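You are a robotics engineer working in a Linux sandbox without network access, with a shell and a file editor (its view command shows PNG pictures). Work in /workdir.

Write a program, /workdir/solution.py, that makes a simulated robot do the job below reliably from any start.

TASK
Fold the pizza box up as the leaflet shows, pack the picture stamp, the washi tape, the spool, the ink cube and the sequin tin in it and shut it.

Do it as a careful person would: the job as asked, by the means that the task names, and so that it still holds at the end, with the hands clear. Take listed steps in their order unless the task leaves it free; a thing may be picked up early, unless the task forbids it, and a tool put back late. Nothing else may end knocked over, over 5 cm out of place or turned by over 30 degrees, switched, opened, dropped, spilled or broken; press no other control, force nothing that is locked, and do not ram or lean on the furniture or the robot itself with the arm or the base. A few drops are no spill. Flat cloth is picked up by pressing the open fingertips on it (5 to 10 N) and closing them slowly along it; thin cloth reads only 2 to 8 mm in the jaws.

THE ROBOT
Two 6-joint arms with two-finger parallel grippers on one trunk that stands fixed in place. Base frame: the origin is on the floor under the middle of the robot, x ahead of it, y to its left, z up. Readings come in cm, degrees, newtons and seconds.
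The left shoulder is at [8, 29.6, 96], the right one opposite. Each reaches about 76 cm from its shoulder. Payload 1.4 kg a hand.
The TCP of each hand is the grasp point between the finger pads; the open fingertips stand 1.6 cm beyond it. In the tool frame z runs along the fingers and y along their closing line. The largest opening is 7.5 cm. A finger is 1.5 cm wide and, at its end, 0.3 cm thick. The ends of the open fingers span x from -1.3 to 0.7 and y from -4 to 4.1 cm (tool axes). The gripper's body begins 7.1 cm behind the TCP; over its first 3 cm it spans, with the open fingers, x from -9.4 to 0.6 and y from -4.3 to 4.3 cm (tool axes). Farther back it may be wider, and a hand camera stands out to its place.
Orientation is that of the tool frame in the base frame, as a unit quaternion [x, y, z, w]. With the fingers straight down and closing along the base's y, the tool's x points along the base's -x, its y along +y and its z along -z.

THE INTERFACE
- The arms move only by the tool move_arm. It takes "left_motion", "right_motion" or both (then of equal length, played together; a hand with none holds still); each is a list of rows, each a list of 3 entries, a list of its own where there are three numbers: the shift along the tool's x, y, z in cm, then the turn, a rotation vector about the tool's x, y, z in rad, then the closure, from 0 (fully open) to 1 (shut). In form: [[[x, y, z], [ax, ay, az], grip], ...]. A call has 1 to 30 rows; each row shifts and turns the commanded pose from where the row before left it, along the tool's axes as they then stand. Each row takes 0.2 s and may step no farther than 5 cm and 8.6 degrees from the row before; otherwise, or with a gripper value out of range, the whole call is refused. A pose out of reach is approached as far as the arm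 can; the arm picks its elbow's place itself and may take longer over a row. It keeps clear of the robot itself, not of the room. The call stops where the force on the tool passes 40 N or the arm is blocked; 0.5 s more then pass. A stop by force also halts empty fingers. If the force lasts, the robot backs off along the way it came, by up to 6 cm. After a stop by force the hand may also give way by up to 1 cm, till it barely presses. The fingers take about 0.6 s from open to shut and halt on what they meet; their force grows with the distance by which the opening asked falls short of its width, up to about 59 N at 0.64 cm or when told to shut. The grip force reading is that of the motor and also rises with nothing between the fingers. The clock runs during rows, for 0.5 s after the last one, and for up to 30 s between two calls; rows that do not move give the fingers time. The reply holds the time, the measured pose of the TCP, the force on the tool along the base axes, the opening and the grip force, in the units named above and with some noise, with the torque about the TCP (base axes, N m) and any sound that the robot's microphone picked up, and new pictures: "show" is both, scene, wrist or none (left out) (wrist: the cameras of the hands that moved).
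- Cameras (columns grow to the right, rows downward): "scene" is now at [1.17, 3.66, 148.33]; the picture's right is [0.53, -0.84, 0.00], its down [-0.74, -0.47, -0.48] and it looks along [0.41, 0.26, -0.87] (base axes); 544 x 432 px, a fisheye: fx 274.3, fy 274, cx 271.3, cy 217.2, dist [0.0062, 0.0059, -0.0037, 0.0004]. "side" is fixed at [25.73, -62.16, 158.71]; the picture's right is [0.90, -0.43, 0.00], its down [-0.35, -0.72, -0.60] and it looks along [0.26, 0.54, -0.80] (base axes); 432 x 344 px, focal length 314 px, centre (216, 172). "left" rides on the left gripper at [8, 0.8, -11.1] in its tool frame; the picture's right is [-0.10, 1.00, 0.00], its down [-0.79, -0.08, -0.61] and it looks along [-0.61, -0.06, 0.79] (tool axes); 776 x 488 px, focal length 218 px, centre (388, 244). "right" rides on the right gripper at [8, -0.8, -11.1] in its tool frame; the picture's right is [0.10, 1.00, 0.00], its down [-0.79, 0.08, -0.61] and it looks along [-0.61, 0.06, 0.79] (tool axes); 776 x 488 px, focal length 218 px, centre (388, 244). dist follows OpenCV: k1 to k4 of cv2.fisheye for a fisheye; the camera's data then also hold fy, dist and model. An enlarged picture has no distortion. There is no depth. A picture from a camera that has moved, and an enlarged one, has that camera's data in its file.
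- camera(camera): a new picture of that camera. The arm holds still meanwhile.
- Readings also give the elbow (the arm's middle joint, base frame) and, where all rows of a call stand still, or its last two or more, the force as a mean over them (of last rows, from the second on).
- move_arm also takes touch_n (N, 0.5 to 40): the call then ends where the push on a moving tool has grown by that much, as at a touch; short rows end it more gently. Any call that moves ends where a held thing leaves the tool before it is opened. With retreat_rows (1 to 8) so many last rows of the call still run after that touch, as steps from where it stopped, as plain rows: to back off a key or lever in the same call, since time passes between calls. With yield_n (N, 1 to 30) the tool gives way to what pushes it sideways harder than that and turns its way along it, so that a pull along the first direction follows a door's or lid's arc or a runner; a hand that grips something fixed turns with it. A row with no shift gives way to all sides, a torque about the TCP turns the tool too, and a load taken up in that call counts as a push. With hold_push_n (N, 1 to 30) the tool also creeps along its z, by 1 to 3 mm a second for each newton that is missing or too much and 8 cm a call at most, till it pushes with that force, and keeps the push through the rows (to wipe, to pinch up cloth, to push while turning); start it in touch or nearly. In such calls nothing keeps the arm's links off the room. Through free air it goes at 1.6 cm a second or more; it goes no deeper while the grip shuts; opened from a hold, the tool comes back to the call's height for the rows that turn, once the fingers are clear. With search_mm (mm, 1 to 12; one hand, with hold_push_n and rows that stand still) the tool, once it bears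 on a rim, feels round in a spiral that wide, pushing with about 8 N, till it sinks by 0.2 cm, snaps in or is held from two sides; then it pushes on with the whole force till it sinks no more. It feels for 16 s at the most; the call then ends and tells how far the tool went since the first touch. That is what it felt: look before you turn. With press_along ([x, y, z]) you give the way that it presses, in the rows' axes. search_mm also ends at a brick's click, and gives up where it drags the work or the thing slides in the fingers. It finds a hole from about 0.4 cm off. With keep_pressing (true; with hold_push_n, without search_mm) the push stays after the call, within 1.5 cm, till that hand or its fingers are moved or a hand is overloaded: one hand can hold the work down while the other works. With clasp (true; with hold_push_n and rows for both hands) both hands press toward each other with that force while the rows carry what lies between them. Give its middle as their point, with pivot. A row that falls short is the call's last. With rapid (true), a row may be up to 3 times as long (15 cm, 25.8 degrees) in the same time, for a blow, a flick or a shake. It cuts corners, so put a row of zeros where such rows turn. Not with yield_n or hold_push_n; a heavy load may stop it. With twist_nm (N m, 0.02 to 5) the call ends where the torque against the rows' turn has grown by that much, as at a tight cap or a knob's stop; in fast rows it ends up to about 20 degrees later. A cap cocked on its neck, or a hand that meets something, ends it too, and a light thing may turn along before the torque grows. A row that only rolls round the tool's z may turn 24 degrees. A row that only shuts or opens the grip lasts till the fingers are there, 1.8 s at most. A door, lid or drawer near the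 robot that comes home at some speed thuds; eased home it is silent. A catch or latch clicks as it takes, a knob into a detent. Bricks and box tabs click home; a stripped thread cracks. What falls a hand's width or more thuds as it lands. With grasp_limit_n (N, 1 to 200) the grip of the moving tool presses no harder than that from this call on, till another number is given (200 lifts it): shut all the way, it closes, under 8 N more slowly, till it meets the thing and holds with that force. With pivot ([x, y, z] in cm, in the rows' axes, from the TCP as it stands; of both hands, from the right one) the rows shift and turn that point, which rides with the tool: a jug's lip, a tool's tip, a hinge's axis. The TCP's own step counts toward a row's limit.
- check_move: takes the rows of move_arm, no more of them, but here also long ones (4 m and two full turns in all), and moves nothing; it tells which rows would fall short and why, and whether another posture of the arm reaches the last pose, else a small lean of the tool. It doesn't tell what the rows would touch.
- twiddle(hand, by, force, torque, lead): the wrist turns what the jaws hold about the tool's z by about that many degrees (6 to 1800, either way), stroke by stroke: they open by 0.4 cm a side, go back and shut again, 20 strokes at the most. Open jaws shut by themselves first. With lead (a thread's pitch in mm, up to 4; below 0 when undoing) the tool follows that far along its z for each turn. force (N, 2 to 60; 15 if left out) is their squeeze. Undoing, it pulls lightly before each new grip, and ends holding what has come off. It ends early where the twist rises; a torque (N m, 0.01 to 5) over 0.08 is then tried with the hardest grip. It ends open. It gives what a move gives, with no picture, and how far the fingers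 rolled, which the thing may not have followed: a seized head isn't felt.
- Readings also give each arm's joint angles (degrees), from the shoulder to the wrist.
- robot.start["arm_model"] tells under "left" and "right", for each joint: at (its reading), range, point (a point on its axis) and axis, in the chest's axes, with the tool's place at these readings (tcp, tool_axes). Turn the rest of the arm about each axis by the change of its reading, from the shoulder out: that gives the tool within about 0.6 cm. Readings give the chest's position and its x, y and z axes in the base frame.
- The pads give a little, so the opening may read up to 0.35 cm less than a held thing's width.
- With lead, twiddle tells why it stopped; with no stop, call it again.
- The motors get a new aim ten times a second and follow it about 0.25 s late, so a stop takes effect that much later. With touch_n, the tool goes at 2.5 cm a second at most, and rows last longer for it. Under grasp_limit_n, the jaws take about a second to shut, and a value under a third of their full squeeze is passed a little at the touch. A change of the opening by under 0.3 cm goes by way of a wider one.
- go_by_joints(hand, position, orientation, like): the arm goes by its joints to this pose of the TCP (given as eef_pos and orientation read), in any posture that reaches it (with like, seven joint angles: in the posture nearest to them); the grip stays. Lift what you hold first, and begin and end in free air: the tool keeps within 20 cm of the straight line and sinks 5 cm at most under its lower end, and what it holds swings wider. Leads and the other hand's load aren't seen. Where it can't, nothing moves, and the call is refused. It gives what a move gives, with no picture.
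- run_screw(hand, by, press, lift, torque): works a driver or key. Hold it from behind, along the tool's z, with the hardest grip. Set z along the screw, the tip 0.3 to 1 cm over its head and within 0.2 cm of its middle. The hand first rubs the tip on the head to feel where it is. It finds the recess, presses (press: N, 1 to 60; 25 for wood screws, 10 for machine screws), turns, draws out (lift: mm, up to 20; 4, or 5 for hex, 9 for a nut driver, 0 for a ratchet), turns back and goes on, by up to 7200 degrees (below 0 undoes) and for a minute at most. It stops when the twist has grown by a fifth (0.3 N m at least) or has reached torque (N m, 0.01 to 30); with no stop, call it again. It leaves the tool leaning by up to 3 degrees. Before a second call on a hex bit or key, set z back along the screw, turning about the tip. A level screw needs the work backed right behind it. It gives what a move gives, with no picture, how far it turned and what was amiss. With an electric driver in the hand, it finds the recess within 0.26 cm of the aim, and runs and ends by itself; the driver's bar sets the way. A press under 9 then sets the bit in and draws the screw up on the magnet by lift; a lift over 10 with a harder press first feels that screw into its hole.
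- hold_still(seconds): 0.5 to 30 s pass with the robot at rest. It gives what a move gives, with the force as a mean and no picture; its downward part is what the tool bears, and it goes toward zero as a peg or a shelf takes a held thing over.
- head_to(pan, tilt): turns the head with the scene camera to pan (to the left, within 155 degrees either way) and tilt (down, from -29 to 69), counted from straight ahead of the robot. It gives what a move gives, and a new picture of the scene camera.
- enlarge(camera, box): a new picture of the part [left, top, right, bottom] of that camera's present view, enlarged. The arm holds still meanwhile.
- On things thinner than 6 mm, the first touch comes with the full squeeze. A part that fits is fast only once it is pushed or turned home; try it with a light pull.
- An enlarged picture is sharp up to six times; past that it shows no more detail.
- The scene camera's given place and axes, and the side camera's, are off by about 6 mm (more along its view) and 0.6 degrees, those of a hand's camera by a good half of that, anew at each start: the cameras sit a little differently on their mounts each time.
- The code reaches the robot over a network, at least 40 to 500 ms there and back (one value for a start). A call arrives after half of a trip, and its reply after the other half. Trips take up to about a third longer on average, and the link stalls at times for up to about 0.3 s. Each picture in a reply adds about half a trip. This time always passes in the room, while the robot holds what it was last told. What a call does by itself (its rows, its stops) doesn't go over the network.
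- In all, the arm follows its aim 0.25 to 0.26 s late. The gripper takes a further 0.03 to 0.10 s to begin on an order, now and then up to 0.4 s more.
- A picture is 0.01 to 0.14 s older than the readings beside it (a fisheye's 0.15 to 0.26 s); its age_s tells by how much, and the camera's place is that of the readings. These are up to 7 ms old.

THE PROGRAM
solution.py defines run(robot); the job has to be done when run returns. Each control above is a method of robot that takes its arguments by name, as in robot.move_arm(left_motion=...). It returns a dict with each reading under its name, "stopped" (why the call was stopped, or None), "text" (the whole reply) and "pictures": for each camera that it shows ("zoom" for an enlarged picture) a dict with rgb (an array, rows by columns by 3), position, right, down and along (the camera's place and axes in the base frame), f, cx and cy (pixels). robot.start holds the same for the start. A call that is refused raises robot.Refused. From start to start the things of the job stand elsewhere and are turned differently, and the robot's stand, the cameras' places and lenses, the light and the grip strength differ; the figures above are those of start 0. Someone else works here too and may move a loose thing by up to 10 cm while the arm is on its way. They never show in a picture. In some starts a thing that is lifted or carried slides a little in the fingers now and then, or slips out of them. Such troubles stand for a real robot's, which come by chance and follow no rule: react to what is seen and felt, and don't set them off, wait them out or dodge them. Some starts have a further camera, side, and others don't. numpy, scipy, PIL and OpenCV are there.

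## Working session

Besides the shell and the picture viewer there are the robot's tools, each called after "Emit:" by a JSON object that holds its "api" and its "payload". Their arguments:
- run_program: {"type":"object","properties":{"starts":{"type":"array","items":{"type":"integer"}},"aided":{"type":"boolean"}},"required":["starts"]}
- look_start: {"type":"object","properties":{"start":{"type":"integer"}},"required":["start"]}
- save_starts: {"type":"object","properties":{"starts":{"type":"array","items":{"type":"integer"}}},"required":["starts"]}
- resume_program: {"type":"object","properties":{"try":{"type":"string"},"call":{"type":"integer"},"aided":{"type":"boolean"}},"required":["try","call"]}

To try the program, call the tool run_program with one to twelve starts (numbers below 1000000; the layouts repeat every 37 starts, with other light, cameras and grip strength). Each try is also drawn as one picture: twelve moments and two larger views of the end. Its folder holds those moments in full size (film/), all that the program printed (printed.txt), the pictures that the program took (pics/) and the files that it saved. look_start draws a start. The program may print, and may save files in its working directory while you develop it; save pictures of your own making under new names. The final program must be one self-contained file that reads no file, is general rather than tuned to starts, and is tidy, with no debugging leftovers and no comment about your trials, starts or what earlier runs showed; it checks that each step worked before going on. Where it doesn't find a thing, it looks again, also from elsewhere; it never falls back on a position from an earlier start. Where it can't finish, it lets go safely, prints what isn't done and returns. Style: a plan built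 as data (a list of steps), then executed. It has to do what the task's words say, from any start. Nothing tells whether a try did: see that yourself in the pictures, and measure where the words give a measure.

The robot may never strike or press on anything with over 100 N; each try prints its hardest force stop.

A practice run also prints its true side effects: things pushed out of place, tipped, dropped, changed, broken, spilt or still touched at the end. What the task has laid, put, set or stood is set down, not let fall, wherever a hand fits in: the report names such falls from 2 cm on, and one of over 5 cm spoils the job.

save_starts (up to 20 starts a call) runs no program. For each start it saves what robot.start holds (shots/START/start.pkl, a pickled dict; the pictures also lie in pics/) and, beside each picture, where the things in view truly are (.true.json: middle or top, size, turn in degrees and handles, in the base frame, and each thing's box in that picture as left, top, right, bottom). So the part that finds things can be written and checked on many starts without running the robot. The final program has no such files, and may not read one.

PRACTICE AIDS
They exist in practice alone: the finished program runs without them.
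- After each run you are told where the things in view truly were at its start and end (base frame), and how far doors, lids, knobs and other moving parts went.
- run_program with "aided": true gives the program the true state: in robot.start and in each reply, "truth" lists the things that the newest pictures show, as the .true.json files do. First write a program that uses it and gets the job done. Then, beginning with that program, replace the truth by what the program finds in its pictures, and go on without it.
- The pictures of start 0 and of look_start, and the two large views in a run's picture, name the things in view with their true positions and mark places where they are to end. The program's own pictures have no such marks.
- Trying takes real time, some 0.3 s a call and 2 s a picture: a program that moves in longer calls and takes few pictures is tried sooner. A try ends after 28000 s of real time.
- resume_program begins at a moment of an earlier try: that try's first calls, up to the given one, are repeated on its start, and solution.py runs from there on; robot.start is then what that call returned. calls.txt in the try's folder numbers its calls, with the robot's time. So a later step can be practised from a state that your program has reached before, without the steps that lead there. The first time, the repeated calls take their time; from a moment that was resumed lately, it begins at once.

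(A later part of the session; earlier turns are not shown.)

View /workdir/pics/m.png

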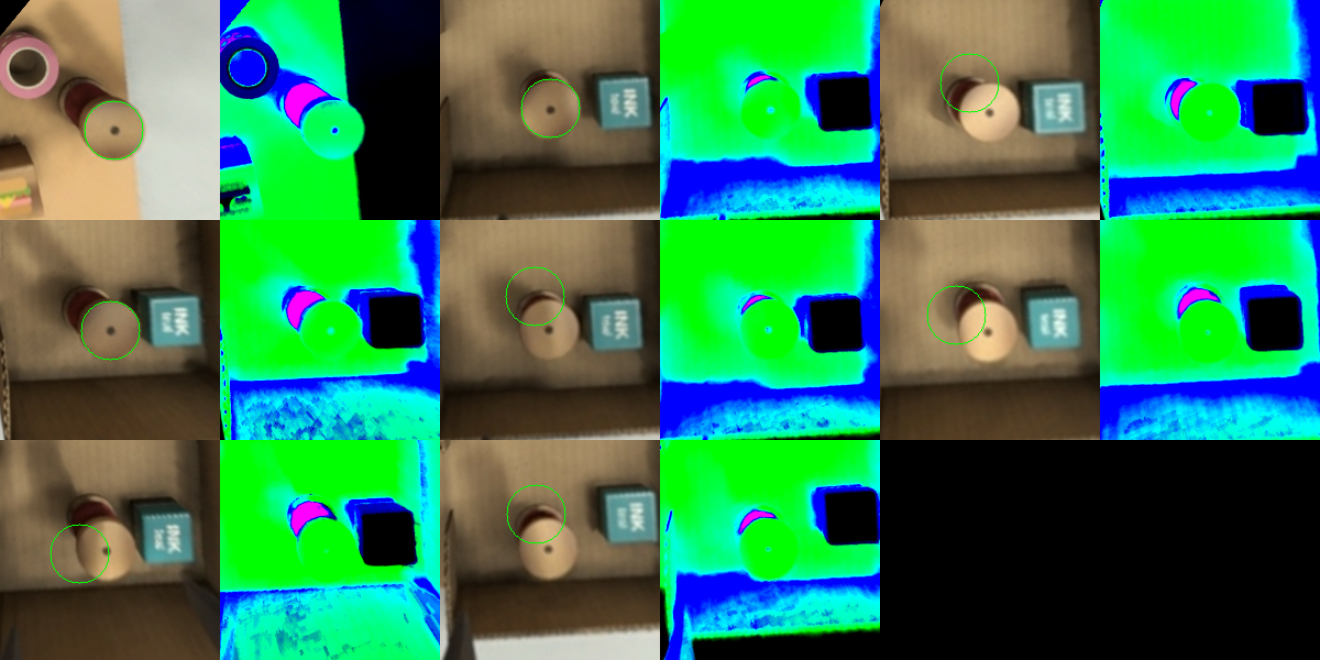

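```bash
cd /workdir && cat src/g_find.py && cat t59.py t60.py
```

```text
# Finding things on the table.


def from_above(pic, low, high, height, step):
    """A grid of points at a height, and the logarithms of the colours that the picture shows there."""
    x, y = np.mgrid[low[0]:high[0]:step, low[1]:high[1]:step]
    points = np.stack([x, y, np.full_like(x, height)], -1)
    return points, np.log(sample(pic["rgb"], project(pic, points)).astype(np.float32) + 10)


def best_cover(points, layers, reach, yaws, merit=sum):
    """The place where shapes cover most; layers pairs each map of gains with a shape's weight at given points."""
    step = points[1, 0, 0] - points[0, 0, 0]
    offsets = np.moveaxis(np.indices((2 * int(reach / step) + 1,) * 2) - int(reach / step), 0, -1) * step
    found = []
    for yaw in yaws:
        local = offsets @ spin(Z * yaw)[:2, :2]
        score = merit([cv2.filter2D(gain.astype(np.float32), -1, shape(local).astype(np.float32),
                                    borderType=cv2.BORDER_CONSTANT) for gain, shape in layers])
        found.append((float(score.max()), *points.reshape(-1, 3)[score.argmax(), :2], yaw))
    return max(found)[0], vec(*max(found)[1:])


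def find_layout(pic):
    """The flat blank and the room around it, from the head camera; None if they do not show."""
    step = 0.5
    points, logs = from_above(pic, (10, -80), (90, 70), TABLE, step)
    x, y = points[..., 0], points[..., 1]
    warmth, light = logs[..., 0] - logs[..., 2], logs[..., 1]
    middle = (x > 38) & (x < 62) & (abs(y) < 35)
    plain = np.median(logs[middle & (warmth < np.percentile(warmth[middle], 25))], 0)
    warmth, light = warmth - plain[0] + plain[2], light - plain[1]
    warmth *= 0.55 / np.clip(np.percentile(warmth[middle], 90), 0.2, 0.6)
    grey = (abs(warmth) < 0.2) & (light > -0.45)
    near = x[np.argmax(np.convolve(grey[:, abs(y[0] + 5) < 40].mean(1) > 0.15, np.ones(16), "valid") == 16), 0]
    left = y[0, grey[(x[:, 0] > near) & (x[:, 0] < near + 45)].mean(0) > 0.35].max(initial=0)
    dark = cv2.dilate(((light < -0.6) & (warmth < 0.25)).astype(np.uint8), np.ones((5, 5))) > 0
    known = (x > near) & ~dark
    gain = np.where(y < left, np.clip((warmth - 0.3) / 0.12, -1, 1), -1) * known

    def blank(xy, margin=0.05):
        return np.any([inside(outline, xy, margin) for *_, outline in PANELS.values()], 0)

    area, place = best_cover(points, [(gain, blank)], 36, range(0, 360, 3))
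    taken = blank((points[..., :2] - place[:2]) @ spin(Z * place[2])[:2, :2], 2.0)
    gain = np.where(grey | (y > left) | taken & (gain > 0) | (x < near), -1, 1) * ~dark
    board_area, board = best_cover(points, [(gain, lambda xy: (abs(xy) < BOARD / 2).all(-1))], 16, range(0, 180, 3))
    if area * step ** 2 < 650 or board_area * step ** 2 < 220:
        return None
    room = Room(near, near + 35, board)
    busy = cv2.morphologyEx(logs, cv2.MORPH_GRADIENT, np.ones((3, 3))).max(-1) > 0.35
    behind = busy & ~taken & (room.off_board(points) > 3) & (x > near + 26) & (y > -35) & (y < 25)
    room.far = min(room.far, np.sort(np.r_[x[behind], [np.inf] * 20])[15])
    return flat_box(*place), room


def disc(radius):
    return lambda xy: np.linalg.norm(xy, axis=-1) < radius


def ring(inner, outer):
    return lambda xy: disc(outer)(xy) & ~disc(inner)(xy)


def bar(length, width, y=0.0):
    return lambda xy: (abs(xy - (0, y)) < (length / 2, width / 2)).all(-1)


def frame(inner, outer):
    return lambda xy: bar(outer, outer)(xy) & ~bar(inner, inner)(xy)


# A thing to pack: its size, the turn after which it looks the same (0 if round), its place in the box, the least
# likeness to know it by, and its marks: a colour, a depth below the top, a shape, and a weight for or against it.
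Good = namedtuple("Good", "name size symmetry slot least marks")

GOODS = [
    Good("ink cube", (3.4, 3.4, 2.0), 90, (-3.0, -4.0), 0.2,
         [("teal", 0, bar(3.4, 3.4), 1), ("teal", 0, frame(3.4, 4.4), -0.7), ("teal", 0, ring(4, 5), -6)]),
    Good("spool", (3.8, 3.8, 3.0), 0, (-2.6, 0.35), 0.17,
         [("wood", 0, ring(0.5, 1.9), 1.5), ("red", 0, disc(1.9), -3), ("red", 2, disc(1.7), 0.3),
          ("shade", 0, disc(0.3), 0.7), ("shade", 0, ring(0.45, 0.9), -0.5), ("pink", 0, disc(4), -4)]),
    Good("washi tape", (4.2, 4.2, 1.8), 0, (-2.9, 5.1), 0.2,
         [("pink", 0, ring(1.4, 2.1), 0.8), ("pink", 0, disc(1.3), -1), ("pink", 0, ring(2.2, 2.8), -0.7)]),
    Good("sequin tin", (4.4, 4.4, 2.2), 0, (3.0, -2.4), 0.33,
         [("yellow", 0, disc(1.85), 1), ("yellow", 0, ring(1.9, 2.4), -2), ("yellow", 0, ring(2.5, 4.5), -3),
          ("teal", 0, ring(1.9, 2.6), -6)]),
    Good("picture stamp", (5.0, 3.6, 2.2), 360, (3.1, 3.9), 0.2,
         [("green", 0, bar(3.6, 0.4, 0.12), 0.5), ("green", 0, bar(5.4, 2.4), -1),
          ("salmon", 0, bar(3.6, 0.4, -0.48), 0.5), ("salmon", 0, bar(5.4, 2.4), -1)]),
]


def colours(logs):
    """How much of each colour (0 to 1) shows at each point, measured against the brown of the card nearby."""
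    tints = np.stack([logs[..., 0] - logs[..., 1], logs[..., 1] - logs[..., 2], logs[..., 1]], -1)
    usual = vec(0.25, 0.33, np.median(logs[..., 1]))
    brown = (abs(tints - usual)[..., :2] < 0.18).all(-1)
    red, yellow, light = np.moveaxis(tints - np.median(np.vstack([tints[brown], [usual] * 200]), 0), -1, 0)
    signs = {"teal": [-4 * red - 1.8, 3 * light + 3], "pink": [7 * red, -7 * yellow - 1.3, 4 * light + 2.4],
             "yellow": [5 * (yellow - red) - 0.85, 10 * yellow - 0.6, 7 * red + 2.8, 4 * light + 1.6],
             "green": [-5 * red, 5 * yellow], "salmon": [7 * red, -7 * yellow],
             "red": [5 * red - 1, -3 * light - 1.5], "shade": [0.4 - 1.2 * light],
             "wood": [2 - 9 * abs(red), 2 - 8 * abs(yellow), 4 * light + 3]}
    return {name: np.min(values, 0).clip(0, 1) for name, values in signs.items()}


def find_good(pic, good, near, reach, ground):
    """The foot and yaw of a thing within reach of a point; None if it does not show. ground(point) is a height."""
    def share(shape):
        return lambda xy: shape(xy) / shape(xy).sum()

    def merit(shares):
        return np.prod([part.clip(0) ** weight if weight > 0 else np.exp(weight * part)
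                        for part, (*_, weight) in zip(shares, good.marks)], 0)

    place, yaws = vec(*near[:2], 0), np.arange(0, good.symmetry or 1, 10)
    for step, window in ((0.16, reach), (0.07, 1.0)):
        top = ground(place * (1, 1, 0)) + good.size[2]
        maps = {depth: from_above(pic, place - window - 5, place + window + 5, top - depth, step)
                for _, depth, *_ in good.marks}
        shown = {depth: colours(logs) for depth, (_, logs) in maps.items()}
        layers = [(shown[depth][colour], share(shape)) for colour, depth, shape, _ in good.marks]
        score, place = best_cover(maps[0][0], layers, 5, yaws, merit)
        yaws = place[2] + (np.arange(-8, 9, 2) if good.symmetry else yaws)
    return (vec(*place[:2], top - good.size[2]), place[2]) if score > good.least else None


from dev import *
import dev
P=pickle.load(open('runs/106_start64/pics.pkl','rb'));I=[]
g=GOODS[3]
for p in P:
    if p['call']=='spot' and p['good']==g.name and g.name in p['truth']:
        pic=dict(p['pic'],rgb=cv2.imdecode(p['pic']['rgb'],1));c=np.array(p['truth'][g.name]['centre'])
        pts,logs=from_above(pic,c-6,c+6,BOARD_TOP+2.2,.07);S=colours(logs)
        f=find_good(pic,g._replace(least=-1),p['near'],p['reach'],lambda p:BOARD_TOP)
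        sc=[l for l in np.arange(0,1,.05) if find_good(pic,g._replace(least=l),c,2,lambda p:BOARD_TOP)]
        print(p['n'],(f[0]-c).round(1),sc[-1:])
        I+=[cv2.resize(np.hstack([(np.exp(logs)-10).clip(0,255),np.repeat(S['yellow'][...,None]*255,3,2)]).astype(np.uint8),(500,250))]
show(I[:4],2)
from dev import *
P=pickle.load(open('runs/106_start47/pics.pkl','rb'));I=[]
g=GOODS[1]
for p in P:
    if p['call']=='spot' and p['good']==g.name and p['n'] in(707,718,720,726,737,739,741,765):
        pic=dict(p['pic'],rgb=cv2.imdecode(p['pic']['rgb'],1));c=np.array(p['truth'][g.name]['centre'])+(-.3,-.9,0)
        pts,logs=from_above(pic,c-7,c+7,c[2]+1.5,.07);S=colours(logs);print(p['n'],p['truth'][g.name]['centre'],p['truth'][g.name].get('tilt'),end='; ')
        im=(np.exp(logs)-10).clip(0,255).astype(np.uint8);u=((p['found'][0]-c+7)/.07).astype(int);cv2.circle(im,(int(u[1]),int(u[0])),27,(0,255,0))
        I+=[cv2.resize(np.hstack([im,np.stack([S['red'],S['wood'],S['shade']],2)*255]).astype(np.uint8),(440,220))]
show(I,3)
```

```bash
cd /workdir && cat src/d_arm.py && cat mk.sh ed.py
```

```text
# The arms. A pose is that of the point midway between the fingertips.

TIP = vec(0, 0, 1.6)
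CAMERA = vec(8.5, 0, -13)
HEEL = vec(-9.4, 0, -12)
WIDEST = 7.5
JOINTS = [0, 1, 3, 4, 5, 6]
STIFFNESS = vec(250, 280, 300, 20, 17, 12)  # N m per radian
SCATTER = vec(0.15, 0.15, 0.15, 0.4, 0.4, 0.4)  # of the hand's error about what the offsets of its joints explain


class Trouble(Exception):
    """A step could not be done."""


class Blocked(Trouble):
    """An arm could not get to its place."""


class Stopped(Exception):
    """A move was stopped, and the attempt has to be broken off."""


def hand_turn(yaw, lean=0.0, lean_to=0.0):
    """Fingers down and the hand's back facing yaw, then leant so that the tips lead toward lean_to."""
    return spin(np.cross(toward(lean_to), Z) * lean) @ spin(Z * yaw) @ DOWN


class Arm:
    """One arm: its kinematics, its last command, and how far it truly lies from its readings."""

    def __init__(self, name, start):
        model = start["arm_model"][name]
        self.name = name
        self.zero, self.range, self.axes = (np.array(model[k])[JOINTS] for k in ("at", "range", "axis"))
        self.pivots = np.array(model["point"])[JOINTS] + start["chest position"]
        self.zero_turn = Rotation.from_matrix(np.array(model["tool_axes"]).T).as_matrix()
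        self.zero_tip = np.array(model["tcp"]) + start["chest position"] + self.zero_turn @ TIP
        wrist = self.pivots[5] + self.axes[5] * ((self.pivots[4] - self.pivots[5]) @ self.axes[5])
        self.wrist = (wrist - self.zero_tip) @ self.zero_turn
        self.links = np.diff(np.vstack([self.pivots[:4], wrist]) @ (toward(self.bearing(wrist)) + 1j * Z))
        self.zero_posture = self.posture(self.zero_tip, self.zero_turn)
        self.signs = np.sign(wrap(self.posture(*self.forward(self.zero + 1)[:2]) - self.zero_posture))
        self.offsets, self.error, self.mount = np.zeros(6), np.zeros(6), None
        self.read(start)
        self.command, self.unsure = (self.tip, self.turn, self.width), 0.3

    def halted(self, width):
        """Notes that the robot has put the commanded pose about where the hand is."""
        self.command, self.unsure = (self.tip, self.turn, width), 4.0

    def align(self):
        """Draws the noted command toward the reading of the free hand. Tells whether that has changed it much."""
        tip, turn, width = self.command
        shift, turning = self.tip - tip, unspin(turn.T @ self.turn)
        size = max(np.linalg.norm(shift), np.linalg.norm(turning) / 3)
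        self.unsure = 1.0 if size > 1.1 else (self.unsure + 0.01) / (self.unsure + 1)
        self.command = (tip + self.unsure * shift, turn @ spin(self.unsure * turning), width)
        return self.unsure * size > 0.4

    def read(self, reply):
        self.turn = Rotation.from_quat(reply[self.name + "_orientation"]).as_matrix()
        self.tip = reply[self.name + "_eef_pos"] + self.turn @ TIP
        self.width = reply[self.name + "_width"]
        self.squeeze = reply[self.name + "_grasp_force"]
        self.force = np.array(reply[self.name + "_contact_force"])
        self.joints = np.array(reply[self.name + "_joint angles"])[JOINTS]

    def leverage(self, tip, turn):
        """How far one degree at each joint shifts and turns the hand at a pose."""
        joints = self.solve(tip, turn)[0]
        _, _, pivots, axes = self.forward(self.joints if np.isnan(joints).any() else joints)
        return np.c_[np.radians(np.cross(axes, tip - pivots)), axes]

    def error_at(self, tip, turn):
        """The shift and turn from the reading to a true pose: by the joints' offsets, and what the last look added."""
        return self.offsets @ self.leverage(tip, turn) + self.error

    def true(self, tip, turn):
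        pose = tip, turn
        for _ in range(3):
            error = self.error_at(*pose)
            pose = tip + error[:3], spin(error[3:]) @ turn
        return pose

    def as_read(self, tip, turn):
        error = self.error_at(tip, turn)
        return tip - error[:3], spin(-error[3:]) @ turn

    def pose(self):
        return self.true(self.tip, self.turn)

    def bearing(self, point):
        return heading(point - self.pivots[0])

    def forward(self, joints):
        turn, shift, pivots, axes = np.eye(3), np.zeros(3), [], []
        for pivot, axis, change in zip(self.pivots, self.axes, joints - self.zero):
            pivots.append(turn @ pivot + shift)
            axes.append(turn @ axis)
            step = spin(axes[-1] * change)
            turn, shift = step @ turn, step @ (shift - pivots[-1]) + pivots[-1]
        return turn @ self.zero_tip + shift, turn @ self.zero_turn, np.array(pivots), np.array(axes)

    def posture(self, tip, turn):
        """The six angles that the links make at given poses; nan where these are out of reach."""
        wrist = tip + turn @ self.wrist - self.pivots[0]
        out = unit(wrist * (1, 1, 0))
        across, fingers = np.cross(Z, out), turn[..., 2]
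        hand = np.angle((fingers * out).sum(-1) + 1j * fingers[..., 2])
        shoulder, upper, fore, last = self.links
        span = (wrist * out).sum(-1) + 1j * wrist[..., 2] - shoulder - abs(last) * np.exp(1j * hand)
        bend = (abs(span) ** 2 - abs(upper) ** 2 - abs(fore) ** 2) / (2 * abs(upper * fore))
        elbow = -np.arccos(np.where(abs(bend) < 1, bend, np.nan))
        rise = np.angle(span / (abs(upper) + abs(fore) * np.exp(1j * np.nan_to_num(elbow))))
        axle = np.cross(fingers, across)
        roll = np.arctan2((axle * turn[..., 1]).sum(-1), (axle * turn[..., 0]).sum(-1))
        return np.degrees(np.stack([np.arctan2(out[..., 1], out[..., 0]), rise, elbow, hand - rise - elbow,
                                    np.arcsin((fingers * across).sum(-1).clip(-1, 1)), roll], -1))

    def solve(self, tip, turn):
        """The joints' readings for true poses, and their least distance from a limit (below 0: out of reach)."""
        middle = self.range.mean(1)
        bent = self.signs * (self.posture(tip, turn) - self.zero_posture)
        joints = middle + wrap(self.zero + bent - self.offsets - middle)
        margin = (self.range[:, 1] - middle - abs(joints - middle) - (0, 0, 27, 0, 0, 0)).min(-1)
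        from_trunk = np.min([(tip + turn @ part)[..., 0] - x for part, x in ((self.wrist, 23), (CAMERA, 19), (HEEL, 21.5))], 0)
        return joints, np.nan_to_num(np.minimum(margin, 8 * from_trunk), nan=-60.0)

    def margin(self, pose):
        return self.solve(*pose[:2])[1]

    def forearm(self, tip, turn):
        """Three points along the forearm at given poses."""
        bearing, rise, elbow = np.exp(1j * np.radians(np.moveaxis(self.posture(tip, turn), -1, 0)[:3, ..., None]))
        shoulder, upper, fore, _ = self.links
        side = shoulder + rise * (abs(upper) + abs(fore) * elbow * vec(0.33, 0.66, 1))
        return self.pivots[0] + np.stack([side.real * bearing.real, side.real * bearing.imag, side.imag], -1)

    def raised(self, pose, height):
        """The pose lifted to at least this height, leant outward as far as the wrist needs for that."""
        tip = pose[0] + Z * max(0, height - pose[0][2])
        turns = [spin(np.cross(toward(self.bearing(tip)), Z) * lean) @ pose[1] for lean in range(0, 50, 7)]
        return tip, next((turn for turn in turns if self.margin((tip, turn)) > 1), pose[1]), pose[2]

    def pointing(self, point, aside=0.0):
        """A pose from which the hand's camera has a clear view of a point on the table."""
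        bearing = self.bearing(point)
        turns = [hand_turn(bearing + aside, lean, bearing) for lean in range(0, 61, 10)]
        poses = [(point - distance * turn[:, 2] + 4 * Z, turn, WIDEST) for distance in range(8, 45, 6) for turn in turns]
        return max(poses, key=lambda pose: min(4, self.margin(pose)))

    def pressing(self, pose, force, point=None):
        """The pose to command so that the soft arm rests at the given one, pushing at a point."""
        tip, turn, width = pose
        leverage = self.leverage(tip, turn)
        moment = np.cross(np.zeros(3) if point is None else point - tip, force)
        give = np.degrees(leverage @ np.r_[np.degrees(force), moment] / 100 / STIFFNESS) @ leverage
        return tip + give[:3], spin(give[3:]) @ turn, width

    def view(self, pic):
        return dict(pic, position=pic["position"] + self.turn @ self.mount)


def find_mount(arm, pics):
    """How far the hand's camera sits from its given place, from where the open fingertips stay dark in all pictures."""
    pic = pics[-1]
    grey = np.max([cv2.GaussianBlur(one["rgb"].max(2), (0, 0), 1.2) for one in pics], 0)
    scale = pic["f"] / 14.6
    corners = [arm.tip + arm.turn @ vec(0.55, y, -0.05) for y in (-3.92, 3.92)]
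    rays = []
    for corner in corners:
        u, v = project(pic, corner)
        left, top = max(0, int(u - 1.2 * scale)), max(0, int(v - 1.2 * scale))
        patch = grey[top:int(v + 1.6 * scale), left:int(u + 1.2 * scale)]
        dark = patch < (np.percentile(patch, 3) + np.percentile(patch, 65)) / 2
        _, labels, stats, _ = cv2.connectedComponentsWithStats(
            cv2.morphologyEx(dark.astype(np.uint8), cv2.MORPH_OPEN, np.ones((5, 5))))
        if len(stats) < 2:
            return None
        rows, columns = np.nonzero(labels == 1 + stats[1:, 4].argmax())
        rays.append(ray(pic, left + columns[rows < rows.min() + 0.08 * scale].mean(), top + rows.min() - 1))
    depths = np.linalg.lstsq(np.c_[-rays[0], rays[1]], corners[1] - corners[0], rcond=None)[0]
    eyes = [corner - depth * r for corner, depth, r in zip(corners, depths, rays)]
    mount = arm.turn.T @ (np.mean(eyes, 0) - pic["position"])
    return mount if np.linalg.norm(eyes[0] - eyes[1]) < 0.2 and np.linalg.norm(mount) < 2.5 else None


def calibrate(arms, sightings, rough):
    """Sets the offsets of all joints from looks at the blank, and tells its true place.

    A sighting holds the arm, its true pose and its error as found, and the place found with them.
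    """
    rows, values = np.zeros((len(sightings), 15, 6)), np.zeros((len(sightings), 6))
    for row, value, (arm, (tip, turn), error, place) in zip(rows, values, sightings):
        along = np.array([(*X, 0, 0, 0), (*Y, 0, 0, 0), (*np.radians(np.cross(Z, tip - place)), *Z)])
        first = 6 * arms.index(arm)
        row[first:first + 6], row[12:] = arm.leverage(tip, turn) / SCATTER, -along / SCATTER
        value[:] = (error - wrap(place - rough) @ along) / SCATTER
    trust = np.ones(len(sightings))
    for strictness in (1, 1, 1, 2, 2, 2):
        found = np.linalg.solve(np.einsum("k,kia,kja->ij", trust, rows, rows) + np.eye(15) / 1.5 ** 2,
                                np.einsum("k,kia,ka->i", trust, rows, values))
        trust = (1 + ((values - found @ rows) ** 2).sum(1) / (20 * strictness)) ** -strictness
    for arm, offsets in zip(arms, found[:12].reshape(2, 6)):
        arm.offsets, arm.error = offsets, np.zeros(6)
    return rough + found[12:]


class Body:
    """The robot's moves, in true poses."""

    def __init__(self, robot):
        self.robot = robot
        self.left, self.right = self.arms = [Arm(name, robot.start) for name in ("left", "right")]
        self.reply = robot.start
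        self.clicks = self.stops = 0

    def note(self, reply):
        self.reply = reply
        self.clicks += str(reply.get("heard")).count("click")
        for arm in self.arms:
            arm.read(reply)
            arm.unsure += 0.5 * bool(reply["stopped"])

    def move_both(self, paths, pace=3.0, swing=8.0, **options):
        """Moves arms through their lists of (tip, turn, opening), pace cm and swing degrees to a row."""
        rows, passed = {arm: [] for arm in paths}, {arm: [] for arm in paths}
        for poses in zip(*paths.values()):
            goals = {arm: (*arm.as_read(tip, turn), width) for arm, (tip, turn, width) in zip(paths, poses)}
            legs = {arm: (goal[0] - arm.command[0], unspin(arm.command[1].T @ goal[1])) for arm, goal in goals.items()}
            count = int(max(max(np.linalg.norm(s) / pace, np.linalg.norm(t) / swing) for s, t in legs.values())) + 1
            for arm, (shift, turning) in legs.items():
                tip, turn, width = arm.command
                step = spin(turning / count)
                for opening in np.linspace(width, goals[arm][2], count + 1)[1:]:
                    rows[arm].append([(turn.T @ shift / count + TIP - step @ TIP).tolist(),
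                                      np.radians(turning / count).tolist(),
                                      float(np.clip(1 - opening / WIDEST, 0, 1))])
                    tip, turn = tip + shift / count, turn @ step
                    passed[arm].append((*arm.true(tip, turn), opening))
                arm.command = goals[arm]
        for first in range(0, max(map(len, rows.values())), 30):
            self.note(self.robot.move_arm(
                **{arm.name + "_motion": rows[arm][first:first + 30] for arm in rows}, **options))
            if self.reply["stopped"] or "out of reach" in self.reply["text"]:
                for arm in rows:
                    arm.halted(arm.command[2])
                slipped = re.search(r"row (\d+).*held thing", self.reply["stopped"] or "")
                if slipped:
                    rest = {arm: poses[min(first + int(slipped[1]), len(poses) - 1):] for arm, poses in passed.items()}
                    for arm in rows:
                        arm.halted(rest[arm][0][2])
                    return self.move_both(rest, **options)
                self.stops += 1
                if "other arm" in (self.reply["stopped"] or ""):
                    raise Blocked("the arms are in each other's way")
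                return False
        return True

    def move(self, arm, *poses, **options):
        return self.move_both({arm: poses}, **options)

    def back_off(self, arm, width, height=5):
        """Opens the jaws where the hand has been stopped, and lifts it."""
        tip, turn = arm.pose()
        self.move(arm, *[(tip + 0.4 * Z, turn, width)] * 3, (tip + height * Z, turn, width), pace=1)

    def wait(self, seconds):
        self.note(self.robot.hold_still(seconds=seconds))

    def hold_down(self, arm, force):
        """Has an arm press straight down from where it is, and go on so until it is moved."""
        tip, turn, width = arm.command
        self.move(arm, *[(*arm.true(tip, turn), width)] * 10, hold_push_n=force, press_along=(-turn[2]).tolist(),
                  keep_pressing=True)
        arm.halted(width)

    def bear_down(self, arm, poses, force):
        """Presses at one pose after the other, until the push is felt."""
        for pose in poses:
            if not self.move(arm, arm.pressing(pose, force), pace=0.4) or arm.force[2] > -0.9 * force[2]:
                break

    def travel(self, arm, pose, height, pace):
        """Goes up to a safe height, over by the joints' own way, down to the pose, and lets the hand swing out."""
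        here = (*arm.true(*arm.command[:2]), arm.command[2])
        rise, drop = arm.raised(here, height), arm.raised(pose, height)
        (first, ok), (last, _) = (arm.solve(*end[:2]) for end in (rise, drop))
        first = first if ok > -5 else arm.joints
        way = []
        for share in np.linspace(0, 1, int(np.nan_to_num(np.abs(last - first).max()) / 24) + 2)[1:-1]:
            way.append(arm.raised((*arm.true(*arm.forward(first + share * (last - first))[:2]), pose[2]), height))
        still = [pose] * int(np.nan_to_num(abs(last - first)[2]) / 9)
        arrived = self.move(arm, rise, *way, drop, pose, *still, pace=pace, swing=1.8 * pace)
        return self.move(arm, pose) if arrived and arm.align() else arrived


cd /workdir; cat src/[a-x]_*.py e0.py e.py > solution.py; python3 -m py_compile solution.py; date +%T
def sub(p,*pairs):
    import glob
    p=p if '.' in p else glob.glob(f'/workdir/src/*_{p}.py')[0]
    s=open(p).read()
    for a,b in zip(pairs[::2],pairs[1::2]):
        if isinstance(a,tuple):
            i=s.index(a[0]);j=s.index(a[1],i) if a[1] else len(s);s=s[:i]+b+s[j:]
        else:
            assert a in s,(p,a)
            s=s.replace(a,b)
    open(p,'w').write(s)
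```

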